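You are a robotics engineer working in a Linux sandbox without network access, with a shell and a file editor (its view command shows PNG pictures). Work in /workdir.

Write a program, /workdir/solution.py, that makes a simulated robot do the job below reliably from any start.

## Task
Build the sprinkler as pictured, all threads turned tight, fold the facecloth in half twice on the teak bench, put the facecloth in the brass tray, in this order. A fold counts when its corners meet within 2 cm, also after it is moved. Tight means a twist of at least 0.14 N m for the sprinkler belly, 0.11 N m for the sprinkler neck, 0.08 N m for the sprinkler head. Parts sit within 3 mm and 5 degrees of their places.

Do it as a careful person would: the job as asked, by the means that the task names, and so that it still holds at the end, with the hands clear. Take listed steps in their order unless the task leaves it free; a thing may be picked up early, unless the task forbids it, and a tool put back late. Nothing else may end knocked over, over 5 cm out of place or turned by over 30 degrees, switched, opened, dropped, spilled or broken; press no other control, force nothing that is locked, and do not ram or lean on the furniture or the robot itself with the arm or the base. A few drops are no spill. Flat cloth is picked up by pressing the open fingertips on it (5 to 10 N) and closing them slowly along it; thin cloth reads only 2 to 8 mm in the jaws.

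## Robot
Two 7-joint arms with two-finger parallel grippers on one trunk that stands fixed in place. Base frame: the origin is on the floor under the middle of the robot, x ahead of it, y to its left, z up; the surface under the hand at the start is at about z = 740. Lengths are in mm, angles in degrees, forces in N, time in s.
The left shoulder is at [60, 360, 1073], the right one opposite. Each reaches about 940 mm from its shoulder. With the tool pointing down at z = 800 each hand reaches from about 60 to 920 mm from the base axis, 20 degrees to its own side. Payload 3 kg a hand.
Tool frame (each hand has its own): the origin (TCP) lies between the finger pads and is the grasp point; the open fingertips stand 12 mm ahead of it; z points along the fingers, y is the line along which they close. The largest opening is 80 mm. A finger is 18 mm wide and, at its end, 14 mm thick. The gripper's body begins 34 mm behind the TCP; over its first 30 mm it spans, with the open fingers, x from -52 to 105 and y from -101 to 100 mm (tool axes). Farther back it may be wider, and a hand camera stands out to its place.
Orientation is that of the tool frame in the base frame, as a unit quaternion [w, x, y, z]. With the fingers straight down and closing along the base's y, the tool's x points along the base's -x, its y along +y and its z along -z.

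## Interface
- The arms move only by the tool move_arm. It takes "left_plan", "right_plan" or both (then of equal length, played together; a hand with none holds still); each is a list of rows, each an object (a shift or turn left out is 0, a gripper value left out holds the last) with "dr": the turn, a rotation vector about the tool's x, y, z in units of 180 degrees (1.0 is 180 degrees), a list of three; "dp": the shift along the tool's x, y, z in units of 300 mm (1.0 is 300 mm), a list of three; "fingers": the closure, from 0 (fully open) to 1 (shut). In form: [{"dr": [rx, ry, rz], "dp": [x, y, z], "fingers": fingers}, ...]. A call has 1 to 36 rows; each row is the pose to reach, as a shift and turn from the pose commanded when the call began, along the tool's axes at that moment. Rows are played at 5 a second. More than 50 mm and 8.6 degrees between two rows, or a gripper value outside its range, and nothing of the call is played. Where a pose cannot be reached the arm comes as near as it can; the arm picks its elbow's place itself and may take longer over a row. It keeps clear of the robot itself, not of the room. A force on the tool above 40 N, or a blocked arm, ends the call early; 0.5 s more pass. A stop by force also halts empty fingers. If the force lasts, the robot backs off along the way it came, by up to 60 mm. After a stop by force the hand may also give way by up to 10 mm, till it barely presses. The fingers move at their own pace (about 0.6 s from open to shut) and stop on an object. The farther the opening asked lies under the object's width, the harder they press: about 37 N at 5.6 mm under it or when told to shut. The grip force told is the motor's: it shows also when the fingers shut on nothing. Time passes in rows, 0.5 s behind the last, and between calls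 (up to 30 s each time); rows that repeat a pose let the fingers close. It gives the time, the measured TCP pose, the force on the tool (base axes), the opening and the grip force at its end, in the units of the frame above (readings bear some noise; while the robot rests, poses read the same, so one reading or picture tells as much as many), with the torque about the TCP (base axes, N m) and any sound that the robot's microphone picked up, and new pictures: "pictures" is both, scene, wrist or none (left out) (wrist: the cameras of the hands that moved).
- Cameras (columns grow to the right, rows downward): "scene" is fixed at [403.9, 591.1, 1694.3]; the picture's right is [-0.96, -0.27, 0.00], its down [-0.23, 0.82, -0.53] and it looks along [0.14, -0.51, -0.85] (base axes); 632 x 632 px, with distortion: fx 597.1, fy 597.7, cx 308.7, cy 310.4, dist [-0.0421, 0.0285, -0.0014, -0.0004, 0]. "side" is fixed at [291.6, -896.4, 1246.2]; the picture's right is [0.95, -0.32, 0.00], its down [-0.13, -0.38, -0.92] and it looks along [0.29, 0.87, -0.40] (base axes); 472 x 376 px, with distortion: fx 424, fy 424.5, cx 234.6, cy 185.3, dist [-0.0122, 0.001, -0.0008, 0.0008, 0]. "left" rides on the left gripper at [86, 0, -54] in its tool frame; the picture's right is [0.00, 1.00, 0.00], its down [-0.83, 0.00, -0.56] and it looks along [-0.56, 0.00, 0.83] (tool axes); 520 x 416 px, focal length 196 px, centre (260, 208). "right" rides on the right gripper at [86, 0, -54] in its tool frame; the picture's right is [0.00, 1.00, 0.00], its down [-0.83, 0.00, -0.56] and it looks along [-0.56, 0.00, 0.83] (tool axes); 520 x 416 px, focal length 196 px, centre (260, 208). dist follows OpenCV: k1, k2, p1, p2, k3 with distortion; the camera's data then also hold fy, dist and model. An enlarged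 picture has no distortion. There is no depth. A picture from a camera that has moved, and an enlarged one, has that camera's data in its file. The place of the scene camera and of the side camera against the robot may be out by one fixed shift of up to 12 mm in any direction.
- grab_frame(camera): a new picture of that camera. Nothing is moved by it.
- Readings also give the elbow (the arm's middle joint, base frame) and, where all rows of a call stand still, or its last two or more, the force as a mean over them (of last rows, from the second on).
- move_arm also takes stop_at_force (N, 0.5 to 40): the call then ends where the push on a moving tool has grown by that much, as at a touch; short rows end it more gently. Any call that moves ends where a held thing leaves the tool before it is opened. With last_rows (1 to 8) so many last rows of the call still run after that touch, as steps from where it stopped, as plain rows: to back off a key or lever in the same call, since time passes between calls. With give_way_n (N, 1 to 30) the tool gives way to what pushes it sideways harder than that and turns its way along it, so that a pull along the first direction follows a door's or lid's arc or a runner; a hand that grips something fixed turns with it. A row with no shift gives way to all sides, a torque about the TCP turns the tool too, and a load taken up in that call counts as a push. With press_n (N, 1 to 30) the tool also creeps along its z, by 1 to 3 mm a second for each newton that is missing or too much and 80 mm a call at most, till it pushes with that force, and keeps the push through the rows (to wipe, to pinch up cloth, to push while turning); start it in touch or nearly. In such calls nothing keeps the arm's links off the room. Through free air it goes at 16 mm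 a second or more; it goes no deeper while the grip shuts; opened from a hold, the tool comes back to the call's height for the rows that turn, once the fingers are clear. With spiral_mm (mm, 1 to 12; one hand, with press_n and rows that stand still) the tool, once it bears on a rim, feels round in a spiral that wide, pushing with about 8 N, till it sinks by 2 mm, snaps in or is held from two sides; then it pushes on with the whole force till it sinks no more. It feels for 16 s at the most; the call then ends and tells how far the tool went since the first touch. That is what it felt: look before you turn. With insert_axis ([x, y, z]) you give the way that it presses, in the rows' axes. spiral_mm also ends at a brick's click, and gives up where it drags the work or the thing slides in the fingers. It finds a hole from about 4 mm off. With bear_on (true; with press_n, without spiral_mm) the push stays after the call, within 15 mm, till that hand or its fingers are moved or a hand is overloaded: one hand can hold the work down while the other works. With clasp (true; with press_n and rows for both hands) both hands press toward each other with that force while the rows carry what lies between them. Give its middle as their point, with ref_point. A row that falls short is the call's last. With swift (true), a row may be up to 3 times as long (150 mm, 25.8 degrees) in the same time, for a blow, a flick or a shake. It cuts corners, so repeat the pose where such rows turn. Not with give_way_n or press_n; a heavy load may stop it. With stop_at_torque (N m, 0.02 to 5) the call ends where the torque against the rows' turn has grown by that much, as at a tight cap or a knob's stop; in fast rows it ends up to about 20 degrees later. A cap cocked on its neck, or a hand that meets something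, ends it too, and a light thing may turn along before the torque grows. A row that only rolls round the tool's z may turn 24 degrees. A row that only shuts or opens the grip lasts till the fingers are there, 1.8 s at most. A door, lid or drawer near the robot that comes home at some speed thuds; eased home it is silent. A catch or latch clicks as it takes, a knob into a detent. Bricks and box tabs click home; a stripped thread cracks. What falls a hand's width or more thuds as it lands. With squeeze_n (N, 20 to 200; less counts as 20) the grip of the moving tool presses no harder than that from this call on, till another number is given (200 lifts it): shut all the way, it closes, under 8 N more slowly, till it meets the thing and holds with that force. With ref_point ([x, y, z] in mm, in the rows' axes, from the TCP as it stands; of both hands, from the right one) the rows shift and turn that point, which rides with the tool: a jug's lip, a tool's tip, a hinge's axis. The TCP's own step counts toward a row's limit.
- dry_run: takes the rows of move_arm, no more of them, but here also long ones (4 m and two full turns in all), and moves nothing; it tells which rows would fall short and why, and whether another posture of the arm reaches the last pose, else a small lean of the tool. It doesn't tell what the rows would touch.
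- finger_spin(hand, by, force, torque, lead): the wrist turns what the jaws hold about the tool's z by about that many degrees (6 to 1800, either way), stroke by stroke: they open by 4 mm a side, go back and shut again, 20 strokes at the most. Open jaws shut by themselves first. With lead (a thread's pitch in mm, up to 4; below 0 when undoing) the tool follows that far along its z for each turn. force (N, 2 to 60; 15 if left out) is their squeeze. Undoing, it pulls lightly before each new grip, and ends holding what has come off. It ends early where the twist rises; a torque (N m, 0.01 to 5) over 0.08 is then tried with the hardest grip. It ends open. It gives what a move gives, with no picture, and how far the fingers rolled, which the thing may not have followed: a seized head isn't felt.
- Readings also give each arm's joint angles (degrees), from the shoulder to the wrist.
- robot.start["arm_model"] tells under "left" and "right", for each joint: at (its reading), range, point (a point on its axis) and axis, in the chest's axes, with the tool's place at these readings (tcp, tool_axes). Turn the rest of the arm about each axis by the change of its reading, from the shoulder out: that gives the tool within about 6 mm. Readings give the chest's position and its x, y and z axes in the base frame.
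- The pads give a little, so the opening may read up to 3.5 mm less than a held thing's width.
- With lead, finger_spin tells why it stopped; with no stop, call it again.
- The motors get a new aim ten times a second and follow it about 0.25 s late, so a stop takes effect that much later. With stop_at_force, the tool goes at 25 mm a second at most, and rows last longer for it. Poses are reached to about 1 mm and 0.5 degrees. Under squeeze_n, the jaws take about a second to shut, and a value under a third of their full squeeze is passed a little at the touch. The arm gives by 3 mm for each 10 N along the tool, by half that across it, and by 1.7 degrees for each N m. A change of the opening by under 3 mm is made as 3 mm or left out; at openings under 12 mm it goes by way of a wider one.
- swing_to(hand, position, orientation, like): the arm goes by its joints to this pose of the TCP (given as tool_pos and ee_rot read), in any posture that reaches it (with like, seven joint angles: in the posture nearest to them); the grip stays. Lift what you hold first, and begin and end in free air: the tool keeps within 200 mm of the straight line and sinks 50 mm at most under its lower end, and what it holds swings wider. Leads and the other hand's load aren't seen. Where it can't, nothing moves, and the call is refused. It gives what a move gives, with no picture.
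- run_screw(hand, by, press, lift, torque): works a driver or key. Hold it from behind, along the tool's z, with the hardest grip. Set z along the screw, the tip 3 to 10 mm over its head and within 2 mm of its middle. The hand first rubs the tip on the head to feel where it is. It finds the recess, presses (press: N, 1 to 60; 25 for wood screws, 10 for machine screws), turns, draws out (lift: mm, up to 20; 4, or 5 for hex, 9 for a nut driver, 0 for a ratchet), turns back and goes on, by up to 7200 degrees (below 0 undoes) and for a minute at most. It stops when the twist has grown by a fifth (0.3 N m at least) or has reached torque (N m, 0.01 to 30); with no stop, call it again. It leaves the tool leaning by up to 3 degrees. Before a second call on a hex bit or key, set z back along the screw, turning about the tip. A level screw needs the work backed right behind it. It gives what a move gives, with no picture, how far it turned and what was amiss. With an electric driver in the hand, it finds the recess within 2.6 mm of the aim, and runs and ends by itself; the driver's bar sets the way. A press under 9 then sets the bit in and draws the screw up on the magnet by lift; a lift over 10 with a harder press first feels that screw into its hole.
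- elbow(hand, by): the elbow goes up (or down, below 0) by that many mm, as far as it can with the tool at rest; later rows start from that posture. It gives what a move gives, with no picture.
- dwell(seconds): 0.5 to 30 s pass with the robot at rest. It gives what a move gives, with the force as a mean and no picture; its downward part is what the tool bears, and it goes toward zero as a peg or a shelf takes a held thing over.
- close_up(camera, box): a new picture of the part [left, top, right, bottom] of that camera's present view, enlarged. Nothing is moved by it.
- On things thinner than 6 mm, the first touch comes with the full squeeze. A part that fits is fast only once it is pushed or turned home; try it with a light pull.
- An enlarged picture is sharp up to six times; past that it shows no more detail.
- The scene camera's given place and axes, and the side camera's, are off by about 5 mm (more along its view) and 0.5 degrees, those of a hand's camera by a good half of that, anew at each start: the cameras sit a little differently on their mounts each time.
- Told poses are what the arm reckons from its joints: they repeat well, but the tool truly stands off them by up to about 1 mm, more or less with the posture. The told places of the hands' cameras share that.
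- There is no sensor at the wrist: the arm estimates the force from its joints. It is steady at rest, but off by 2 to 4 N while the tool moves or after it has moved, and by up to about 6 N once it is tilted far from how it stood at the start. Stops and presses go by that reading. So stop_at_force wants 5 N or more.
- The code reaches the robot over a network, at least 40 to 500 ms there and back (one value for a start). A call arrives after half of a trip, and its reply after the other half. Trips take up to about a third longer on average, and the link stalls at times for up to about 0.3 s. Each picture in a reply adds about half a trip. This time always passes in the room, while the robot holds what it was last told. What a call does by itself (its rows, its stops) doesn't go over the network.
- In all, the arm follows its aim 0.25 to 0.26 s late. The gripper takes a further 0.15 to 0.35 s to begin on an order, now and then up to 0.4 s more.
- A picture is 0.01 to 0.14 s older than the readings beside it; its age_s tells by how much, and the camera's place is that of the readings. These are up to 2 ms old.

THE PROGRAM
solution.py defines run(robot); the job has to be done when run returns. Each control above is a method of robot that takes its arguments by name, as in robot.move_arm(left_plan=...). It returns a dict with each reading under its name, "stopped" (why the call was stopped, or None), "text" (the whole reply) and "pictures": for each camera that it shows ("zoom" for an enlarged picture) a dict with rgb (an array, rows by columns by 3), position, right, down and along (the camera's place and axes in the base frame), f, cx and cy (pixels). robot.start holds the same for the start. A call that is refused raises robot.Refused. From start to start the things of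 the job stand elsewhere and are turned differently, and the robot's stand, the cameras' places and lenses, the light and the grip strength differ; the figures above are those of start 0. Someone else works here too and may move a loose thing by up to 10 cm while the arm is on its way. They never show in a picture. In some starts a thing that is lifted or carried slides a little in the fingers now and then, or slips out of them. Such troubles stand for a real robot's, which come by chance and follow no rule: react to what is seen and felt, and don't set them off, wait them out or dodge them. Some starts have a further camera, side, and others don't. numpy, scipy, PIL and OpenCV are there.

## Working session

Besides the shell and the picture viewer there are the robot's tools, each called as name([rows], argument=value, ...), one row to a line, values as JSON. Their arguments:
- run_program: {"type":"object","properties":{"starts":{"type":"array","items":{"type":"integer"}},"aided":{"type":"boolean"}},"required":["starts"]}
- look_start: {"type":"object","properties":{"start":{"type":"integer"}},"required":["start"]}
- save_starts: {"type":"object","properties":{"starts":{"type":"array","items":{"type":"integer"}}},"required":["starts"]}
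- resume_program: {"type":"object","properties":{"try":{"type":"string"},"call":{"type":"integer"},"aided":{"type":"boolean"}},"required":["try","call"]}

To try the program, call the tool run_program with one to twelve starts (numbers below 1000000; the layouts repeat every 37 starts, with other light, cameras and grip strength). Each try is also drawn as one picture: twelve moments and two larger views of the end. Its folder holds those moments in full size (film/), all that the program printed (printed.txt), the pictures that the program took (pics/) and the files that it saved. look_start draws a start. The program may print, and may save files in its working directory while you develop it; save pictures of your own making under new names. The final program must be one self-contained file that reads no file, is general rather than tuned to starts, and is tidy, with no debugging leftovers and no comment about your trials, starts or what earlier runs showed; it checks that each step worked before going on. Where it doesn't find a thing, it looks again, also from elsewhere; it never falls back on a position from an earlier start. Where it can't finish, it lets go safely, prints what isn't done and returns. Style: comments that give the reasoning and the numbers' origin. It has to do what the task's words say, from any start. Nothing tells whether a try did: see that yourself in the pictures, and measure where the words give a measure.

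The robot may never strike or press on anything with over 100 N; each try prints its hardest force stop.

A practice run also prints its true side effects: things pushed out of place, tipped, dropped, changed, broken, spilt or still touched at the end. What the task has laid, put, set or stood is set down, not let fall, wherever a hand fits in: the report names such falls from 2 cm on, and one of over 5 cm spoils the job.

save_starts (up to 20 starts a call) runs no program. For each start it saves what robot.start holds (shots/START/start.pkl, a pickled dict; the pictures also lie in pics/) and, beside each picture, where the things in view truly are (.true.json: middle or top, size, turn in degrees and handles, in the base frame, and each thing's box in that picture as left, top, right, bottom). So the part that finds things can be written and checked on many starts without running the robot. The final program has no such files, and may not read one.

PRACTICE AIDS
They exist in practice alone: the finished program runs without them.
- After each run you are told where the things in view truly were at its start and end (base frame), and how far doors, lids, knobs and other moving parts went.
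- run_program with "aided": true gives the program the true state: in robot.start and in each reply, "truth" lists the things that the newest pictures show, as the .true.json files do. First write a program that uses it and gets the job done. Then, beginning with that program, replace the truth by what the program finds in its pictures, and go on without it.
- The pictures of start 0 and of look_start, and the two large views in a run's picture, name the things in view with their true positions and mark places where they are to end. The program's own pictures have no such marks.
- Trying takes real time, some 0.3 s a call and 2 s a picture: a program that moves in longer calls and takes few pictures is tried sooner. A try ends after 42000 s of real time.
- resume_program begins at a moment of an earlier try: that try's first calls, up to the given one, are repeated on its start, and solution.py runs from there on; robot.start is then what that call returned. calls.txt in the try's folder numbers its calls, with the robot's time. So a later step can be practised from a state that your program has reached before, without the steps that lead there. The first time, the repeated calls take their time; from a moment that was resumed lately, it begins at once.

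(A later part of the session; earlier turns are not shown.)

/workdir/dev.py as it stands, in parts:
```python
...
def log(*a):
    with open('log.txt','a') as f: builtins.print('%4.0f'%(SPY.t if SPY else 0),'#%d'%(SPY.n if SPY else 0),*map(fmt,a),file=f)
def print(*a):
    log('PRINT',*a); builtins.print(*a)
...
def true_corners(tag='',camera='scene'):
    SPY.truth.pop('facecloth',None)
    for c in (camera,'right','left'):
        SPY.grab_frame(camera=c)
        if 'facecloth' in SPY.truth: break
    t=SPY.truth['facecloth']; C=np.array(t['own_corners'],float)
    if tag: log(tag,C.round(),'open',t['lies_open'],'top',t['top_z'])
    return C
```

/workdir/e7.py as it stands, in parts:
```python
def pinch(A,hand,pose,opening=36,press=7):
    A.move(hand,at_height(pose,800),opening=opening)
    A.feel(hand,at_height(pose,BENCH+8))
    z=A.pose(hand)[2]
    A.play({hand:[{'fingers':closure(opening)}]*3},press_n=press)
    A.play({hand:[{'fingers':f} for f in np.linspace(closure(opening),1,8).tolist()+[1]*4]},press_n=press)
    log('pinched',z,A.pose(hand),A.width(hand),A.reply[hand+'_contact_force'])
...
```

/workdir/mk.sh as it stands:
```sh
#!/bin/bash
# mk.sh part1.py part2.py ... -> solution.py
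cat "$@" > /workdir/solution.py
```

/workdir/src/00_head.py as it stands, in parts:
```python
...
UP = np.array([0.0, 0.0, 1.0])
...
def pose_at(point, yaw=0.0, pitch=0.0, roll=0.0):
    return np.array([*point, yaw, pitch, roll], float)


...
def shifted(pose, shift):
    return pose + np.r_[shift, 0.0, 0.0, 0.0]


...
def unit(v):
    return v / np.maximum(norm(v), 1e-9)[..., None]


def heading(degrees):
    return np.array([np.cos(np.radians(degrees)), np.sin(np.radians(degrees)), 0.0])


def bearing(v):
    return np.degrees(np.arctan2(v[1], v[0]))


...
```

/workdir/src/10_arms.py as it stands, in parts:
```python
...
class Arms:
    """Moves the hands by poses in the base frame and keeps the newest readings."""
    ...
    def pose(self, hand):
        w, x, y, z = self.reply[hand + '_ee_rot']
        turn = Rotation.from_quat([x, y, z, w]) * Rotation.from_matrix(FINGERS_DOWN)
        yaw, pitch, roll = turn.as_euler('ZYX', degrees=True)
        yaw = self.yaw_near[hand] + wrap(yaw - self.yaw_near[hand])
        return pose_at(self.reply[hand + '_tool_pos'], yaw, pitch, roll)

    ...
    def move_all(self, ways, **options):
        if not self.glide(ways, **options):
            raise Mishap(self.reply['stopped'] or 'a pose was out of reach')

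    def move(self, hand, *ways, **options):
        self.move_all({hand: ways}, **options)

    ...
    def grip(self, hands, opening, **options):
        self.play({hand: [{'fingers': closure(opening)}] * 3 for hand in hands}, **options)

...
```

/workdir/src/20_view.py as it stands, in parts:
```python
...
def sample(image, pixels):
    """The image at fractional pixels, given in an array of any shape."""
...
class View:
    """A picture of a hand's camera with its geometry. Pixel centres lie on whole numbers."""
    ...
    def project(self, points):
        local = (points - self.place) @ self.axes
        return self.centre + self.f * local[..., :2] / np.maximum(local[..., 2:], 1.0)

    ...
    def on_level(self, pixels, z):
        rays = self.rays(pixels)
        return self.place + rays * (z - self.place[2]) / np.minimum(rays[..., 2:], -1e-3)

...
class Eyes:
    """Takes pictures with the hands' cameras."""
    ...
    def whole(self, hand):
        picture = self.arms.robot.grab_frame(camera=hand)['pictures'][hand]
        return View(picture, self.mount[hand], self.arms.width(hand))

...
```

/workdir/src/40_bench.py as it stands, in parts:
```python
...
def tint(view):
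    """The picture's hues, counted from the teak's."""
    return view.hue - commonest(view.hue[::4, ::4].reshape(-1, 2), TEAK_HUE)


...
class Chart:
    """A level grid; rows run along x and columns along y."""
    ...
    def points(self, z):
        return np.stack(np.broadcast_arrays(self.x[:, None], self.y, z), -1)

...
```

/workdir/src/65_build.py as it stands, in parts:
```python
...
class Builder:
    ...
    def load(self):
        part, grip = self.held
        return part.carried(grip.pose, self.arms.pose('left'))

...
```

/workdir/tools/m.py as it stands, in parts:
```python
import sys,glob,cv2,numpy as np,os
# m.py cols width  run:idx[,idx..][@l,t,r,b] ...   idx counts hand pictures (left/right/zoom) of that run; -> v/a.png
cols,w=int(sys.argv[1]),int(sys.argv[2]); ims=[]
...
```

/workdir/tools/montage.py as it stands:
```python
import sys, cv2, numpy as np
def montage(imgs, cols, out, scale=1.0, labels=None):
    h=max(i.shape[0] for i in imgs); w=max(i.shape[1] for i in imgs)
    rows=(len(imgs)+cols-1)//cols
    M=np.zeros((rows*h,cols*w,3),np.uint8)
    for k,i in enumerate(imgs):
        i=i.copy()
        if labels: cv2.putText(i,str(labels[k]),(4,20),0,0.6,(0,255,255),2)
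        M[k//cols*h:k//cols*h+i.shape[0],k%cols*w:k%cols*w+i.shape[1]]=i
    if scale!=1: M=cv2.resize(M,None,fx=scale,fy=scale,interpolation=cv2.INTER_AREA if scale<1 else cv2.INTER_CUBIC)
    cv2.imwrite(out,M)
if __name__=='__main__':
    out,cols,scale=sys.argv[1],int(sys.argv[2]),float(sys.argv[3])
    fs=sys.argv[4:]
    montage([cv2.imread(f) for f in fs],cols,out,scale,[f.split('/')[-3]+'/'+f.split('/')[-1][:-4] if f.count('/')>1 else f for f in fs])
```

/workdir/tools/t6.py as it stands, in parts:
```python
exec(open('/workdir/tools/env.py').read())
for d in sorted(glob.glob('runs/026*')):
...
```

View /workdir/v/a.png

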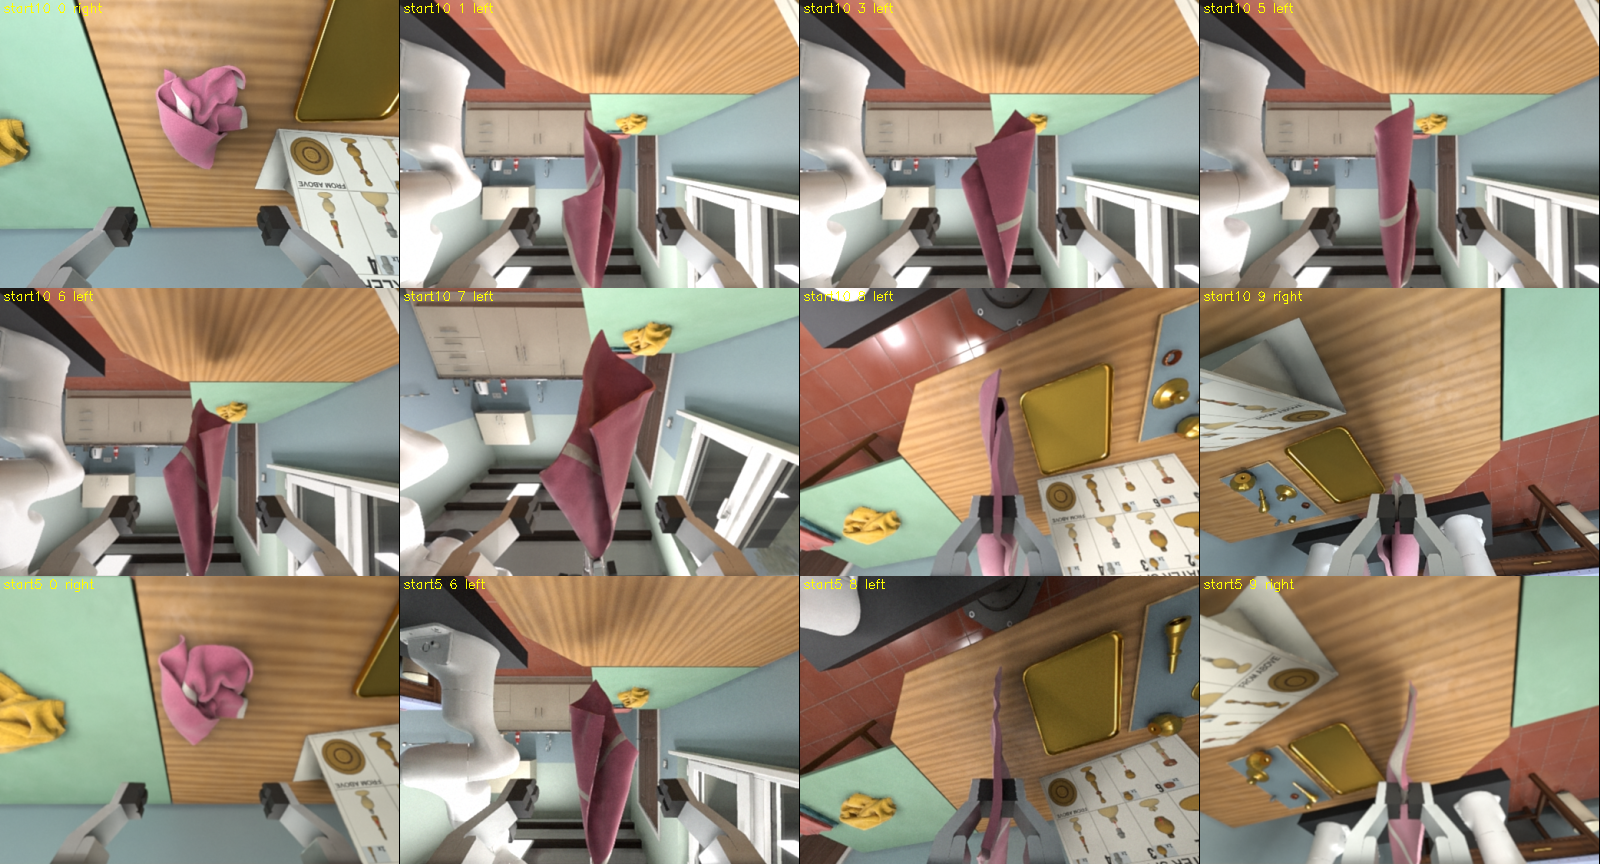

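```bash
cd /workdir; ls shots/0 shots/0/pics; python3 - <<'E'
exec(open('/workdir/tools/env.py').read())
T=json.load(open('/workdir/shots/0/pics/000_right.true.json'))
T=T if isinstance(T,list) else T.get('things',T)
print([t for t in T if 'cloth' in t['name']])
ims=[]
for k in range(37):
    st=pickle.load(open(f'/workdir/shots/{k}/start.pkl','rb'))
    v=View(st['pictures']['right'],np.zeros(6),80)
    T=json.load(open(f'/workdir/shots/{k}/pics/000_right.true.json')); t=[t for t in T if t['name']=='facecloth']
    if not t: print(k,'none'); continue
    t=t[0]; c=np.array(t['centre']); ch=Chart(c-140,c+140,1.4); px=v.project(ch.points(745.))
    im=sample(v.rgb,px)[:,:,::-1].copy()
    for i,q in enumerate(np.array(t['own_corners'],float)):
        p=(v.on_level(v.project(q),745.)-(c-140))/1.4; cv2.putText(im,str(i),(int(p[1])-3,int(p[0])+4),0,0.4,(0,255,0),1)
    cv2.putText(im,str(k),(2,12),0,0.45,(0,255,255),1); ims.append(im[:200,:200])
while len(ims)%8: ims.append(ims[0]*0)
cv2.imwrite('/workdir/v/a.png',np.vstack([np.hstack(ims[i:i+8]) for i in range(0,len(ims),8)]))
E
```

```text
shots/0:
pics
start.pkl

shots/0/pics:
000_left.json
000_left.png
000_left.true.json
000_right.json
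000_right.png
000_right.true.json
000_scene.json
000_scene.png
000_scene.true.json
000_side.json
000_side.png
000_side.true.json
[{'name': 'facecloth', 'centre': [634.0, -340.0, 760.0], 'corners': [[515.0, -354.0, 746.0], [699.0, -423.0, 761.0], [755.0, -381.0, 755.0], [580.0, -236.0, 763.0]], 'top_z': 799.0, 'own_corners': [[616.0, -240.0, 772.0], [704.0, -246.0, 743.0], [710.0, -295.0, 743.0], [515.0, -354.0, 746.0]], 'lies_open': 0.29, 'box': [159, 53, 286, 215]}]Traceback (most recent call last):
  File "<stdin>", line 9, in <module>
TypeError: string indices must be integers, not 'str'
```

View /workdir/v/a.png

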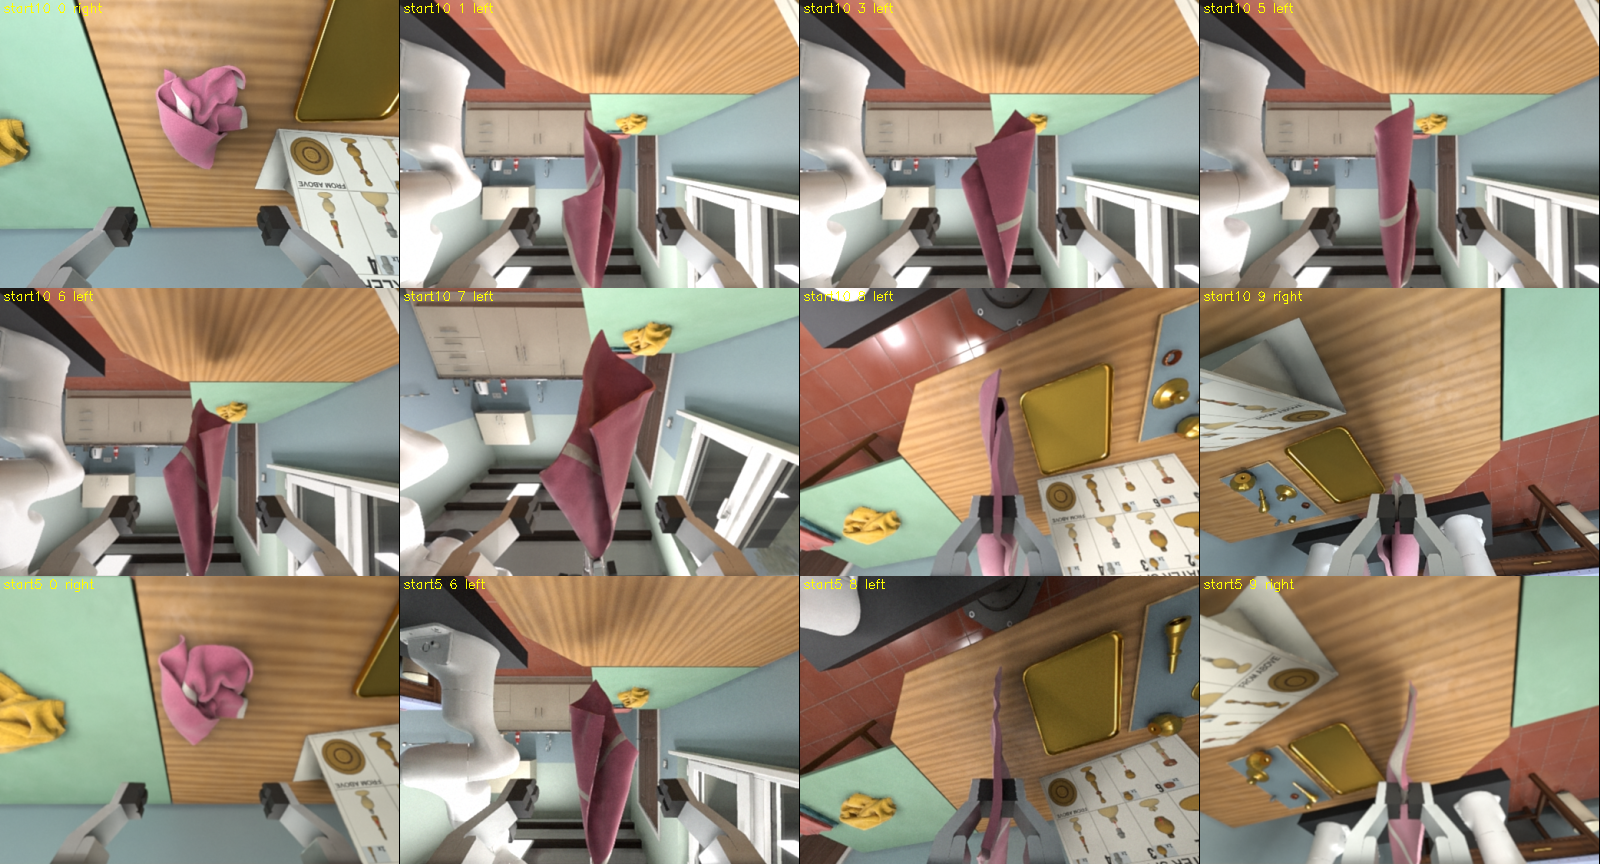

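```bash
cd /workdir && python3 - <<'E'
exec(open('/workdir/tools/env.py').read())
ims=[]
for k in range(37):
    st=pickle.load(open(f'/workdir/shots/{k}/start.pkl','rb'))
    v=View(st['pictures']['right'],np.zeros(6),80)
    T=json.load(open(f'/workdir/shots/{k}/pics/000_right.true.json'))['things']; t=[t for t in T if t['name']=='facecloth']
    if not t: print(k,'none'); continue
    t=t[0]; c=np.array(t['centre']); ch=Chart(c-140,c+140,1.4); px=v.project(ch.points(745.))
    im=sample(v.rgb,px)[:,:,::-1].copy()
    for i,q in enumerate(np.array(t['own_corners'],float)):
        p=(v.on_level(v.project(q),745.)-(c-140))/1.4; cv2.putText(im,str(i),(int(p[1])-3,int(p[0])+4),0,0.4,(0,255,0),1)
    cv2.putText(im,str(k),(2,12),0,0.45,(0,255,255),1); ims.append(im[:200,:200])
while len(ims)%8: ims.append(ims[0]*0)
cv2.imwrite('/workdir/v/a.png',np.vstack([np.hstack(ims[i:i+8]) for i in range(0,len(ims),8)]))
E
```

```text
(no output)
```

View /workdir/v/a.png

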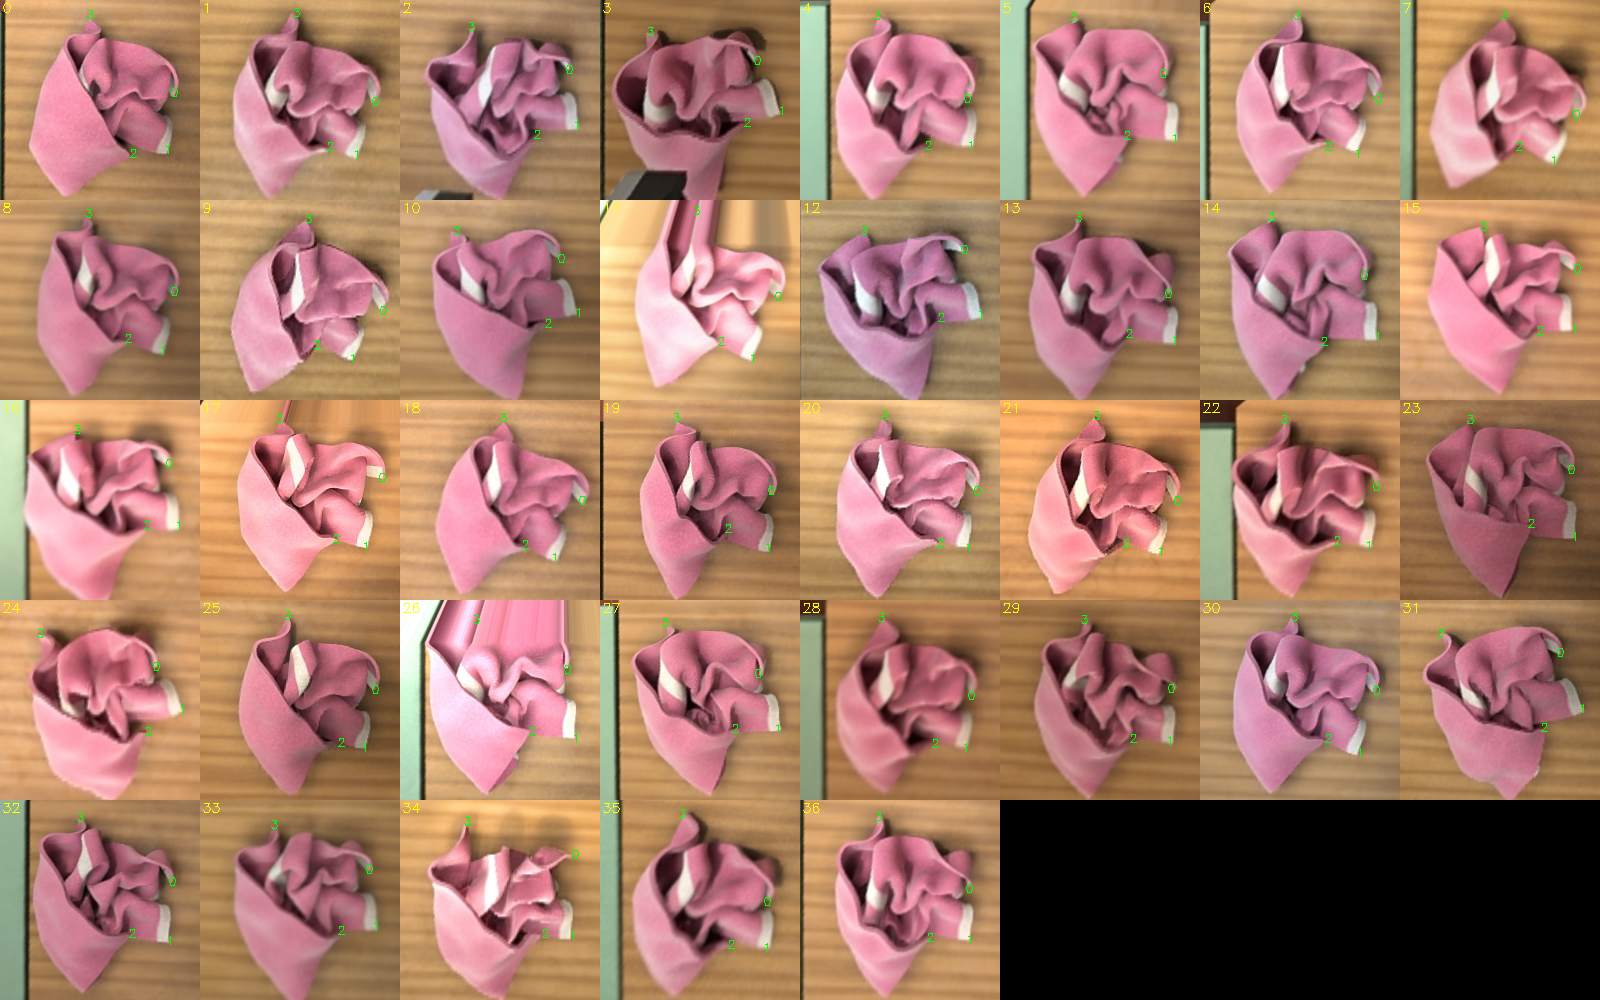

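```bash
cd /workdir && sed -n 34,42p runs/027_start10/calls.txt | cut -c1-150; cat > e8.py <<'E'
@guarded
def run(R):
    A=Arms(R); E=Eyes(A); A.yaw_near['right']=160
    p=A.pose('right'); log(p,A.pose('left'))
    for yaw in (100,40,-20,-60,-20):
        A.move('right',pose_at(p[:3],yaw),turn=6); R.dwell(seconds=1); true_corners('yaw %d'%yaw,'right'); E.whole('left')
E
./mk.sh src/*.py dev.py e8.py
```

```text
34 69.8 s move_arm
35 76.8 s move_arm
36 78.6 s dwell
37 78.9 s grab_frame
38 79.2 s grab_frame
39 79.6 s grab_frame
40 84.7 s move_arm
41 85.1 s grab_frame
42 85.5 s grab_frame
```

resume_program(try="027_start10", call=37, aided=true)

```text
start 10: the program ran to its end; ended at 105 s after 20 calls; force stops 0; side effects: face towel is still touched; picture: runs/028_start10/film.png
truly, at the start (base frame, mm): sprinkler foot middle [508.0, 195.0, 769.0], turned -90.0 degrees; sieve thimble middle [374.0, 358.0, 762.0], turned 14.0 degrees; petal collar middle [423.0, 178.0, 755.0], turned 12.0 degrees; sprinkler belly middle [605.0, 258.0, 776.0], turned 52.0 degrees; sprinkler neck middle [510.0, 294.0, 761.0], turned -36.0 degrees; sprinkler head middle [374.0, 280.0, 763.0], turned -147.0 degrees; facecloth middle [660.0, -343.0, 761.0], its own corners [[595.0, -261.0, 769.0], [679.0, -233.0, 743.0], [692.0, -277.0, 746.0], [563.0, -405.0, 745.0]], 27% lying open; teak bench top [683.0, 128.0, 740.0], turned -90.0 degrees; towel tray top [525.0, -38.0, 744.0], turned -89.0 degrees; sprinkler board middle [488.0, 257.0, 745.0], turned -90.0 degrees; brass tray middle [525.0, -38.0, 749.0], turned -89.0 degrees; sprinkler leaflet middle [797.0, 40.0, 873.0], turned -95.0 degrees
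truly, at the end (base frame, mm): sprinkler foot middle [508.0, 195.0, 769.0], turned -90.0 degrees; sieve thimble middle [374.0, 358.0, 762.0], turned 14.0 degrees; petal collar middle [423.0, 178.0, 755.0], turned 12.0 degrees; sprinkler belly middle [605.0, 258.0, 776.0], turned 52.0 degrees; sprinkler neck middle [510.0, 294.0, 761.0], turned -36.0 degrees; sprinkler head middle [374.0, 280.0, 763.0], turned -147.0 degrees; facecloth middle [481.0, -233.0, 996.0], its own corners [[493.0, -259.0, 903.0], [693.0, -303.0, 1044.0], [352.0, -180.0, 1069.0], [312.0, -159.0, 888.0]], 21% lying open; teak bench top [683.0, 128.0, 740.0], turned -90.0 degrees; towel tray top [525.0, -38.0, 744.0], turned -89.0 degrees; brass tray middle [525.0, -38.0, 749.0], turned -89.0 degrees; sprinkler leaflet middle [799.0, 42.0, 873.0], turned -95.0 degrees
```

```bash
cd /workdir; cat runs/028_start10/log.txt | cut -c1-160; python3 tools/m.py 4 400 028_start10:0~7; python3 - <<'E'
import cv2,glob,numpy as np
a=cv2.imread('/workdir/v/a.png'); fs=sorted(glob.glob('/workdir/runs/027_start10/pics/*_scene.png'))
print(fs); f=sorted(glob.glob('/workdir/runs/028_start10/film/*')); print(f)
s=cv2.resize(cv2.imread(fs[2])[20:300,100:490],(800,576)); t=cv2.imread(f[-1]); t=cv2.resize(t,(800,576))
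cv2.imwrite('/workdir/v/a.png',np.vstack([a,np.hstack([s,t])]))
E
```

```text
  79 #0 [694.2 -304.4 1059.7 160 -0.04 -0.23] [365.1 -185.3 1060.9 -20.1 0.19 0.43]
  84 #3 yaw 100 [[502 -249 908] [694 -308 1045] [351 -180 1069] [306 -158 890]] open 0.2 top 1069
  89 #7 yaw 40 [[495 -248 901] [692 -304 1045] [352 -180 1069] [310 -161 888]] open 0.21 top 1069
  95 #11 yaw -20 [[495 -256 903] [692 -302 1045] [353 -180 1069] [313 -160 888]] open 0.21 top 1069
 100 #15 yaw -60 [[486 -267 899] [694 -301 1045] [353 -180 1069] [314 -161 888]] open 0.21 top 1069
 104 #19 yaw -20 [[493 -259 903] [693 -303 1044] [352 -180 1069] [312 -159 888]] open 0.21 top 1069
['/workdir/runs/027_start10/pics/000_scene.png', '/workdir/runs/027_start10/pics/001_scene.png', '/workdir/runs/027_start10/pics/049_scene.png', '/workdir/runs/027_start10/pics/054_scene.png', '/workdir/runs/027_start10/pics/059_scene.png', '/workdir/runs/027_start10/pics/065_scene.png']
['/workdir/runs/028_start10/film/00_0s.png', '/workdir/runs/028_start10/film/01_11s.png', '/workdir/runs/028_start10/film/02_20s.png', '/workdir/runs/028_start10/film/03_31s.png', '/workdir/runs/028_start10/film/04_43s.png', '/workdir/runs/028_start10/film/05_48s.png', '/workdir/runs/028_start10/film/06_59s.png', '/workdir/runs/028_start10/film/07_66s.png', '/workdir/runs/028_start10/film/08_79s.png', '/workdir/runs/028_start10/film/09_89s.png', '/workdir/runs/028_start10/film/10_95s.png', '/workdir/runs/028_start10/film/11_105s.png']
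```

View /workdir/v/a.png

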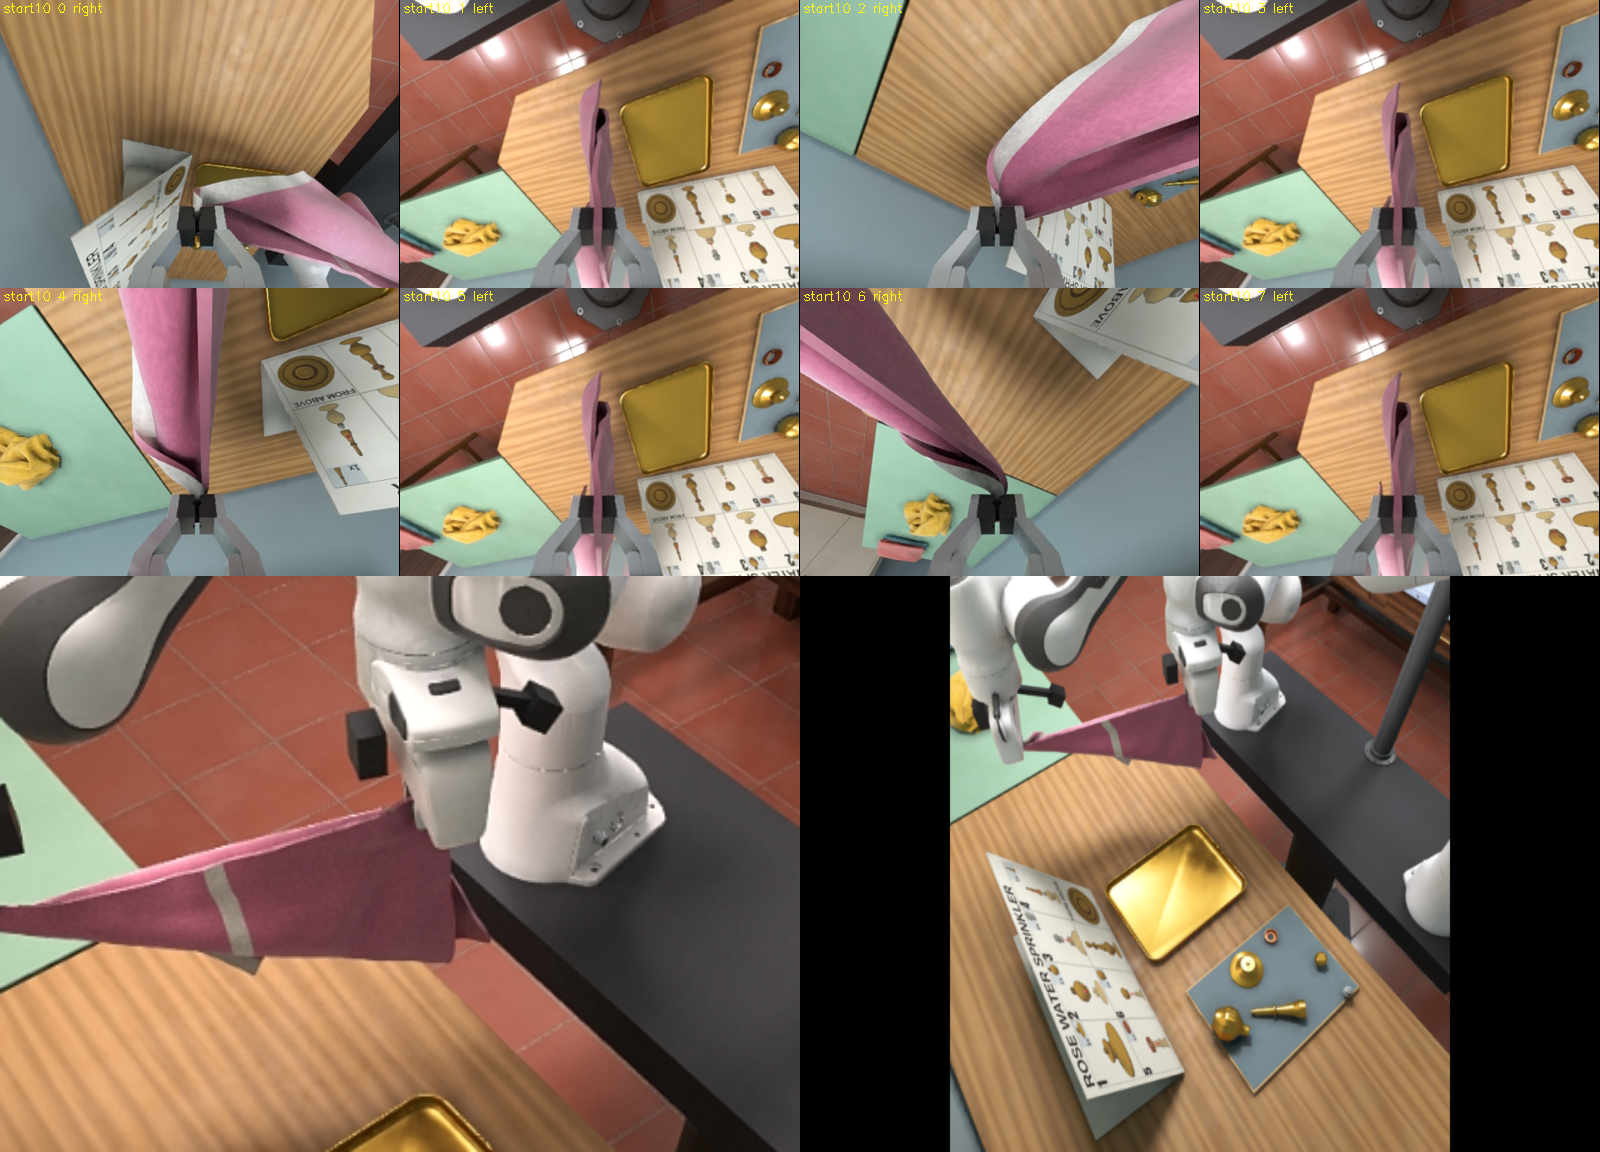

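```bash
cd /workdir && cat > e8.py <<'E'
@guarded
def run(R):
    A=Arms(R); E=Eyes(A); A.yaw_near['right']=160
    p=A.pose('right'); q=A.pose('left'); e=unit(p[:3]-q[:3]); s=np.cross(e,UP)
    def look(tag): R.dwell(seconds=1); true_corners(tag); E.whole('left'); E.whole('right')
    A.move('right',shifted(p,-e*40+UP*30),stride=20); look('slack40')
    A.move('right',shifted(p,-e*100+UP*60),stride=20); look('slack100')
    A.move('right',p,stride=20); look('taut')
    for k in range(2):
        A.move_all({'left':[shifted(q,UP*60),q]*3,'right':[shifted(p,UP*60),p]*3},stride=45)
    look('updown')
    A.move_all({'left':[shifted(q,s*45),q]*4,'right':[shifted(p,s*45),p]*4},stride=48); look('side')
    A.move('left',shifted(q,UP*190)); A.grip(['right'],50); R.dwell(seconds=2); look('released')
E
./mk.sh src/*.py dev.py e8.py
```

```text
(no output)
```

resume_program(try="027_start10", call=37, aided=true)

```text
start 10: the program ran to its end; ended at 120 s after 33 calls; force stops 0; side effects: face towel is still touched; picture: runs/029_start10/film.png
truly, at the start (base frame, mm): sprinkler foot middle [508.0, 195.0, 769.0], turned -90.0 degrees; sieve thimble middle [374.0, 358.0, 762.0], turned 14.0 degrees; petal collar middle [423.0, 178.0, 755.0], turned 12.0 degrees; sprinkler belly middle [605.0, 258.0, 776.0], turned 52.0 degrees; sprinkler neck middle [510.0, 294.0, 761.0], turned -36.0 degrees; sprinkler head middle [374.0, 280.0, 763.0], turned -147.0 degrees; facecloth middle [660.0, -343.0, 761.0], its own corners [[595.0, -261.0, 769.0], [679.0, -233.0, 743.0], [692.0, -277.0, 746.0], [563.0, -405.0, 745.0]], 27% lying open; teak bench top [683.0, 128.0, 740.0], turned -90.0 degrees; towel tray top [525.0, -38.0, 744.0], turned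 -89.0 degrees; sprinkler board middle [488.0, 257.0, 745.0], turned -90.0 degrees; brass tray middle [525.0, -38.0, 749.0], turned -89.0 degrees; sprinkler leaflet middle [797.0, 40.0, 873.0], turned -95.0 degrees
truly, at the end (base frame, mm): sprinkler foot middle [508.0, 195.0, 769.0], turned -90.0 degrees; sieve thimble middle [374.0, 358.0, 762.0], turned 14.0 degrees; petal collar middle [423.0, 178.0, 755.0], turned 12.0 degrees; sprinkler belly middle [605.0, 258.0, 776.0], turned 52.0 degrees; sprinkler neck middle [510.0, 294.0, 761.0], turned -36.0 degrees; sprinkler head middle [374.0, 280.0, 763.0], turned -147.0 degrees; facecloth middle [381.0, -194.0, 1103.0], its own corners [[386.0, -163.0, 1044.0], [385.0, -245.0, 904.0], [353.0, -179.0, 1260.0], [284.0, -190.0, 1090.0]], 13% lying open; teak bench top [683.0, 128.0, 740.0], turned -90.0 degrees; towel tray top [525.0, -38.0, 744.0], turned -89.0 degrees; sprinkler leaflet middle [799.0, 42.0, 873.0], turned -95.0 degrees; brass tray middle [525.0, -38.0, 749.0], turned -89.0 degrees
```

```bash
cd /workdir; cat runs/029_start10/log.txt | cut -c1-160; python3 - <<'E'
import cv2,glob,numpy as np
fs=sorted(glob.glob('/workdir/runs/029_start10/pics/*_scene.png'))[-6:]
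ims=[cv2.imread(f)[0:300,30:480] for f in fs]
cv2.imwrite('/workdir/v/a.png',np.vstack([np.hstack(ims[:3]),np.hstack(ims[3:])]))
E
```

```text
  82 #3 slack40 [[501 -220 901] [660 -293 1076] [351 -180 1069] [290 -165 898]] open 0.24 top 1089
  88 #8 slack100 [[494 -200 899] [604 -273 1106] [351 -180 1069] [278 -179 903]] open 0.23 top 1119
  94 #13 taut [[507 -243 908] [698 -307 1046] [351 -180 1069] [309 -160 888]] open 0.2 top 1069
 103 #19 updown [[509 -241 907] [698 -307 1047] [351 -180 1068] [310 -160 888]] open 0.2 top 1068
 109 #24 side [[506 -244 905] [698 -306 1046] [351 -180 1069] [306 -170 890]] open 0.2 top 1069
 119 #31 released [[388 -159 1045] [393 -252 904] [353 -179 1260] [285 -183 1089]] open 0.13 top 1260
```

View /workdir/v/a.png

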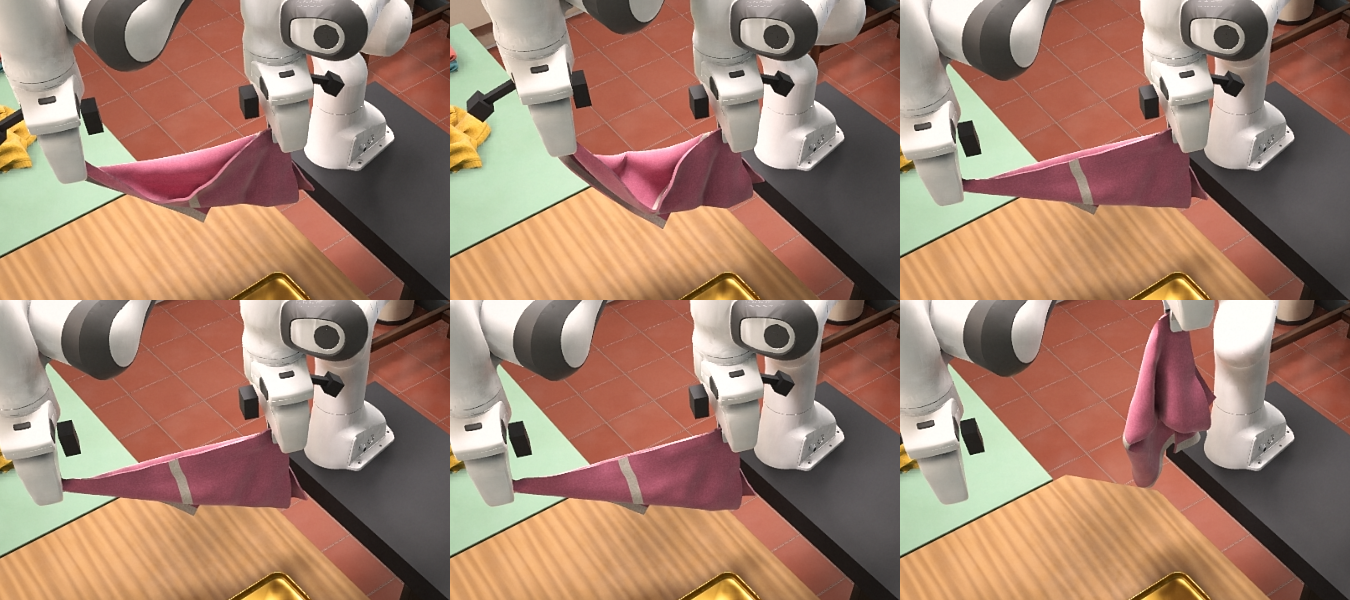

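```bash
cd /workdir
cat src/55_scout.py src/35_fit.py
```

```text
# ---------------------------------------------------------------- looking at the sprinkler
OVERVIEW = pose_at((430, 280, 1090), pitch=15)  # shows the bench from the tray to the wall
# From the board's middle: x, y and the pitch at which the fingers hide none of the parts.
SURVEY = ((-15, -140, 15), (-100, 0, 5), (-15, 140, 15), (-60, 280, 10))
# Yaw from the arm's heading, pitch and distance. Seen from opposite sides, a camera's errors
# cancel; to measure those errors takes two distances as well.
STUDY = ((85, -10, 130), (-30, -10, 130), (-145, -10, 130))
CALIBRATION = ((90, 0, 120), (10, 0, 220), (-70, 0, 120), (-145, 0, 190))
SURE = 0.3  # fitted parts score 0.4 to 0.7, and fits to the wrong thing under 0.25


class Scout:
    """Finds the sprinkler's parts with the left hand's camera and keeps the room up to date."""

    def __init__(self, arms, eyes):
        self.arms, self.eyes = arms, eyes
        self.room = None
        self.calibrated = False

    def survey(self, built, started, attempt):
        """Looks the bench over for the foot, with the parts that are on it, and the loose parts."""
        aside = heading(137 * attempt) * min(25 * attempt, 50)  # each time from other places
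        now = self.arms.pose('left')
        self.arms.move('left', at_height(now, max(now[2], 1060)))
        self.arms.move('left', shifted(OVERVIEW, aside), opening=WIDE_OPEN)
        self.arms.raise_elbow('left')
        whole = self.eyes.whole('left')
        board = Layout([whole]).board
        # The parts start on the board or just beside it. Later they may be anywhere up to the wall.
        area = Oblong(board.centre + [-20, 90 * bool(attempt), 0], 0, (480, 700) if attempt else (420, 420))
        views = []
        for x, y, pitch in SURVEY[:4 if attempt else 3]:
            spot = np.maximum(board.centre + [x, y, 0] + aside, [350, 0, 1040])
            self.arms.move('left', pose_at(spot, pitch=pitch))
            views.append(self.eyes.closer('left', area.corners(), tiles=2))
        if not self.calibrated:
            self.find_parts([whole, *views], area, [[FOOT]])
            self.calibrate()
            for view in (whole, *views):
                view.remount(self.eyes.mount['left'])
        loose = [step.shape for step in STEPS[built + started:]]
        # A small shape fits inside a large thing, so the large ones are found first.
        self.find_parts([whole, *views], area, [[STACKS[built + started]]] + [
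            [shape] for shape in loose if shape.reach > 30] + [[s for s in loose if s.reach <= 30]])

    def find_parts(self, views, area, groups):
        self.room = Room(Layout(views), self.arms.chain)
        search = Search(views[1:], self.room.layout)
        log('  layout', self.room.layout.front - SPY.truth['bench']['top'][0], self.room.layout.wall - SPY.truth['bench']['top'][1]) if 'bench' in SPY.truth else 0
        for shapes in groups:
            while shapes:
                part, sure = search.find(shapes, area.centre, np.r_[area.half + 30, 0], count=2)
                log('  found', part, sure)
                if sure < 0.25:
                    break
                self.room.parts[part.shape.name] = part
                search.explain(part)
                shapes = [shape for shape in shapes if shape is not part.shape]
        if 'foot' not in self.room.parts:
            raise Mishap('the foot was not seen')

    def viewpoint(self, part, yaw, pitch, distance):
        """The pose nearest to the one asked for that is free and points the fingers at the part."""
        points = self.room.obstacles()
        choices = itertools.product(range(-60, 61, 20), (0, 15, 30, 45), (0, 40, 80, 130, 190))
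        for turn, lean, more in sorted(choices, key=lambda c: abs(c[0]) + c[1] + c[2] / 3):
            pose = pose_at(part.centre, arm_heading('left', part.centre) + yaw + turn, pitch + lean)
            pose = backed(pose, distance + more)
            if (in_reach('left', pose) and self.room.gap(pose, WIDE_OPEN, points) > 25
                    and self.room.route(stance(self.arms, 'left'), pose, WIDE_OPEN)):
                return pose
        raise Mishap(f'there was no place to see the {part.shape.name} from')

    def look_round(self, part, looks):
        """Enlarged pictures of a part from several sides."""
        straighten(self.arms, self.room, 'left')
        wound = self.arms.pose('left')[3] - arm_heading('left', part.centre)
        views = []
        for look in looks[::1 if abs(looks[0][0] - wound) < abs(looks[-1][0] - wound) else -1]:
            travel(self.arms, self.room, 'left', self.viewpoint(part, *look), WIDE_OPEN)
            self.arms.raise_elbow('left')
            views.append(self.eyes.closer('left', part.envelope(18)))
        return views

    def calibrate(self):
        """Measures how the camera sits on the hand, with the foot on the board as the mark."""
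        foot = self.room.parts['foot']
        # The other parts are not known yet, so the hand keeps over the tallest.
        views = self.look_round(foot, CALIBRATION)
        mount = np.zeros(6)
        foot = align(views, stack_at(foot.centre, 0), (6, 6, 0, 0), (12, 8, 6, 4, 3, 2, 1.5, 1, 0.7, 0.7), mount)
        log('  mount', mount[:3], np.degrees(mount[3:]), foot, edge_support(views, foot))
        if min(edge_support([view], foot) for view in views) < 0.45:
            raise Mishap('the foot did not stay put while it was looked at')
        self.eyes.mount['left'], self.calibrated = mount, True

    def study(self, name):
        """Looks closely at a loose part and returns it as it now lies."""
        if name not in self.room.parts:
            raise Mishap(f'the {name} was not seen')
        part = self.room.parts[name]
        search = Search(self.look_round(part, STUDY), self.room.layout)
        for other in self.room.others(name):
            search.explain(other)
        part, sure = search.find([part.shape], part.centre, np.array([18, 18, 0]), known=[part])
        log('  study', part, sure, 'turned', max([f[1] for f in search.fits if f[0].axis @ part.axis < 0.9] + [0]))
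        if sure < SURE:
            raise Mishap(f'the {name} was not where it had been')
        self.room.parts[name] = part
        return part

    def locate_stack(self, views, count):
        """The foot with so many parts on it, as these pictures show it."""
        before = stack_at(self.room.parts['foot'].centre, count)
        stack = align(views, before, (8, 8, 0.5, 0), windows=(12, 9, 6, 4, 3, 2, 1.5, 1, 0.7))
        log('  stack', stack, stack.centre - before.centre, [edge_support([v], stack) for v in views])
        if min(edge_support([view], stack) for view in views) < 0.3:
            raise Mishap('the foot was not where it had been')
        return stack

    def inspect(self, built):
        """Looks at the next step's seat. Returns its part, or None if that is not there."""
        step = STEPS[built]
        whole = stack_at(self.room.parts['foot'].centre, built + 1)
        views = self.look_round(whole, STUDY)
        stack = self.locate_stack(views, built)
        self.room.parts['foot'] = stack_at(stack.centre, built + 1)
        seated = stack.at(step.seat + step.shape.height / 2)
        fits = [align(views, Part(step.shape, seated + UP * rise), (1, 1, 2, 3), windows=(3, 2, 1.5, 1, 0.7))
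                for rise in (0, 4, 8)]
        part = max(fits, key=lambda fit: edge_support(views, fit))
        log('  inspect', part, edge_support(views, part), part.centre - seated)
        return part if edge_support(views, part) > 0.3 else None


def match_edges(view, part, window):
    """Looks for the picture's edge up to `window` mm either side of each edge of the part.

    Returns the model's points, their normals in the picture, the pixels where the edges were
    found, and how clear each was, from 0 to 1.
    """
    points, ways = part.edges(view.place)
    pixels = view.project(points)
    along = unit(view.project(points + 0.1 * ways) - pixels)
    normals = along[:, ::-1] * [1, -1]
    span = max(window * view.scale(part.centre), 1.5)
    offsets = np.linspace(-span, span, 13)
    spots = pixels[:, None] + offsets[:, None] * normals[:, None]
    pitch = max(span / 6, 1.0)

    def change(way):
        step = pitch * way[:, None]
        return norm(sample(view.lab, spots + step) - sample(view.lab, spots - step))

    # An edge that runs the wrong way is another thing's edge.
    strength = np.maximum(change(normals) - change(along), 0)
    strength = strength / (strength + 5) * view.shows(spots)
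    best = (strength * np.exp(-0.5 * (offsets / span) ** 2))[:, 1:-1].argmax(1) + 1
    before, peak, after = np.take_along_axis(strength, best[:, None] + [-1, 0, 1], 1).T
    nudge = np.clip(0.5 * (after - before) / np.maximum(2 * peak - before - after, 1e-3), -0.5, 0.5)
    found = pixels + (offsets[best] + nudge * span / 6)[:, None] * normals
    shown = view.shows(pixels)
    return points[shown], normals[shown], found[shown], peak[shown]


def edge_support(views, part):
    """How well the pictures show the part's edges just where they should be, from 0 to 1."""
    peaks = np.concatenate([match_edges(view, part, 0.4)[3] for view in views])
    return peaks.sum() / (len(peaks) + 20)


def align(views, part, free, windows=(4, 3, 2, 1.5, 1, 0.7), mount=None):
    """Moves a part till its edges lie on those in the pictures, by Gauss-Newton steps.

    `free` says how far x, y, z (mm) and the axis (degrees) may be out. With `mount`, the
    camera's mount is corrected too, in place.
    """
    start = part
    # The task puts the hand cameras' errors at about 3 mm and 0.3 degrees.
    spread = np.r_[free[:3], np.radians([free[3]] * 2), [3, 3, 4, 0.005, 0.005, 0.005]] + 1e-6
    count = 5 if mount is None else 11
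    for window in windows:
        sideways = part.frame(UP)[:2]
        strayed = np.r_[part.centre - start.centre, sideways @ np.cross(start.axis, part.axis),
                        np.zeros(6) if mount is None else mount]
        # A fit is trusted to about the window's width, since errors along an edge go together.
        matrix = np.diag(window ** 2 / spread ** 2)
        vector = -matrix @ strayed
        for view in views:
            points, normals, found, clear = match_edges(view, part, window)
            if len(points) < 10:
                continue
            scale = view.scale(part.centre)
            miss = ((found - view.project(points)) * normals).sum(1) / scale
            # The plane through the eye and an edge: moving a point across it moves the edge.
            across = np.c_[normals, -((found - view.centre) * normals).sum(1) / view.f]
            local = (points - view.place) @ view.axes
            across *= (view.f / scale / local[:, 2])[:, None]
            pull = across @ view.axes.T
            slopes = np.c_[pull, np.cross(points - part.centre, pull) @ sideways.T,
                           -across, -np.cross(local, across)]
            weight = clear ** 2 / (1 + (miss / (0.5 * window)) ** 2)
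            matrix += slopes.T @ (slopes * weight[:, None])
            vector += slopes.T @ (miss * weight)
        step = np.linalg.solve(matrix[:count, :count], vector[:count])
        turn = Rotation.from_rotvec(step[3:5] @ sideways)
        part = Part(part.shape, part.centre + step[:3], turn.apply(part.axis))
        if mount is not None:
            mount += step[5:]
            for view in views:
                view.remount(mount)
    return part
```

```bash
cd /workdir && python3 - <<'E'
exec(open('/workdir/tools/env.py').read())
W=700; im=np.full((W,W,3),255,np.uint8)
def put(h,c):
    p=((h+[0.9,0.9])/2.1*W).astype(int)
    for q in p: cv2.circle(im,(int(q[0]),int(W-q[1])),1,c,-1)
rng=np.random.default_rng(0)
for k in range(37):
    st=pickle.load(open(f'/workdir/shots/{k}/start.pkl','rb'))
    v=View(st['pictures']['right'],np.zeros(6),80); t=tint(v)
    g=cv2.GaussianBlur(np.abs(cv2.Laplacian(cv2.GaussianBlur(t,(0,0),1.5),-1)).sum(-1),(0,0),1.5)
    ok=(v.free>0)&(g<0.02); ok[360:]=0
    idx=np.argwhere(ok); idx=idx[rng.choice(len(idx),1500)]
    for i,j in idx: put(t[i,j][None],tuple(int(x) for x in v.rgb[i,j][::-1]))
    T=json.load(open(f'/workdir/shots/{k}/pics/000_right.true.json'))['things']; c=np.array([x for x in T if x['name']=='facecloth'][0]['own_corners'],float)
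    b=bearing(c[1]-c[3]); q=c[1]-8*heading(b+45)-np.array([12,18,24])[:,None]*heading(b-45)
    ch=Chart(c[1]-35,c[1]+35,1.); px=v.project(ch.points(745.)); tt=sample(t,px).reshape(-1,2); s=tt[:,1]-1.5*tt[:,0]; put(tt[np.argsort(s)[-120:]].mean(0)[None],(255,0,0))
for x in np.arange(-0.8,1.2,0.2):
    p=int((x+0.9)/2.1*W); cv2.putText(im,'%.1f'%x,(p-10,W-4),0,0.35,(0,0,0)); cv2.putText(im,'%.1f'%x,(2,W-p+4),0,0.35,(0,0,0))
cv2.imwrite('/workdir/v/a.png',im)
E
```

```text
(no output)
```

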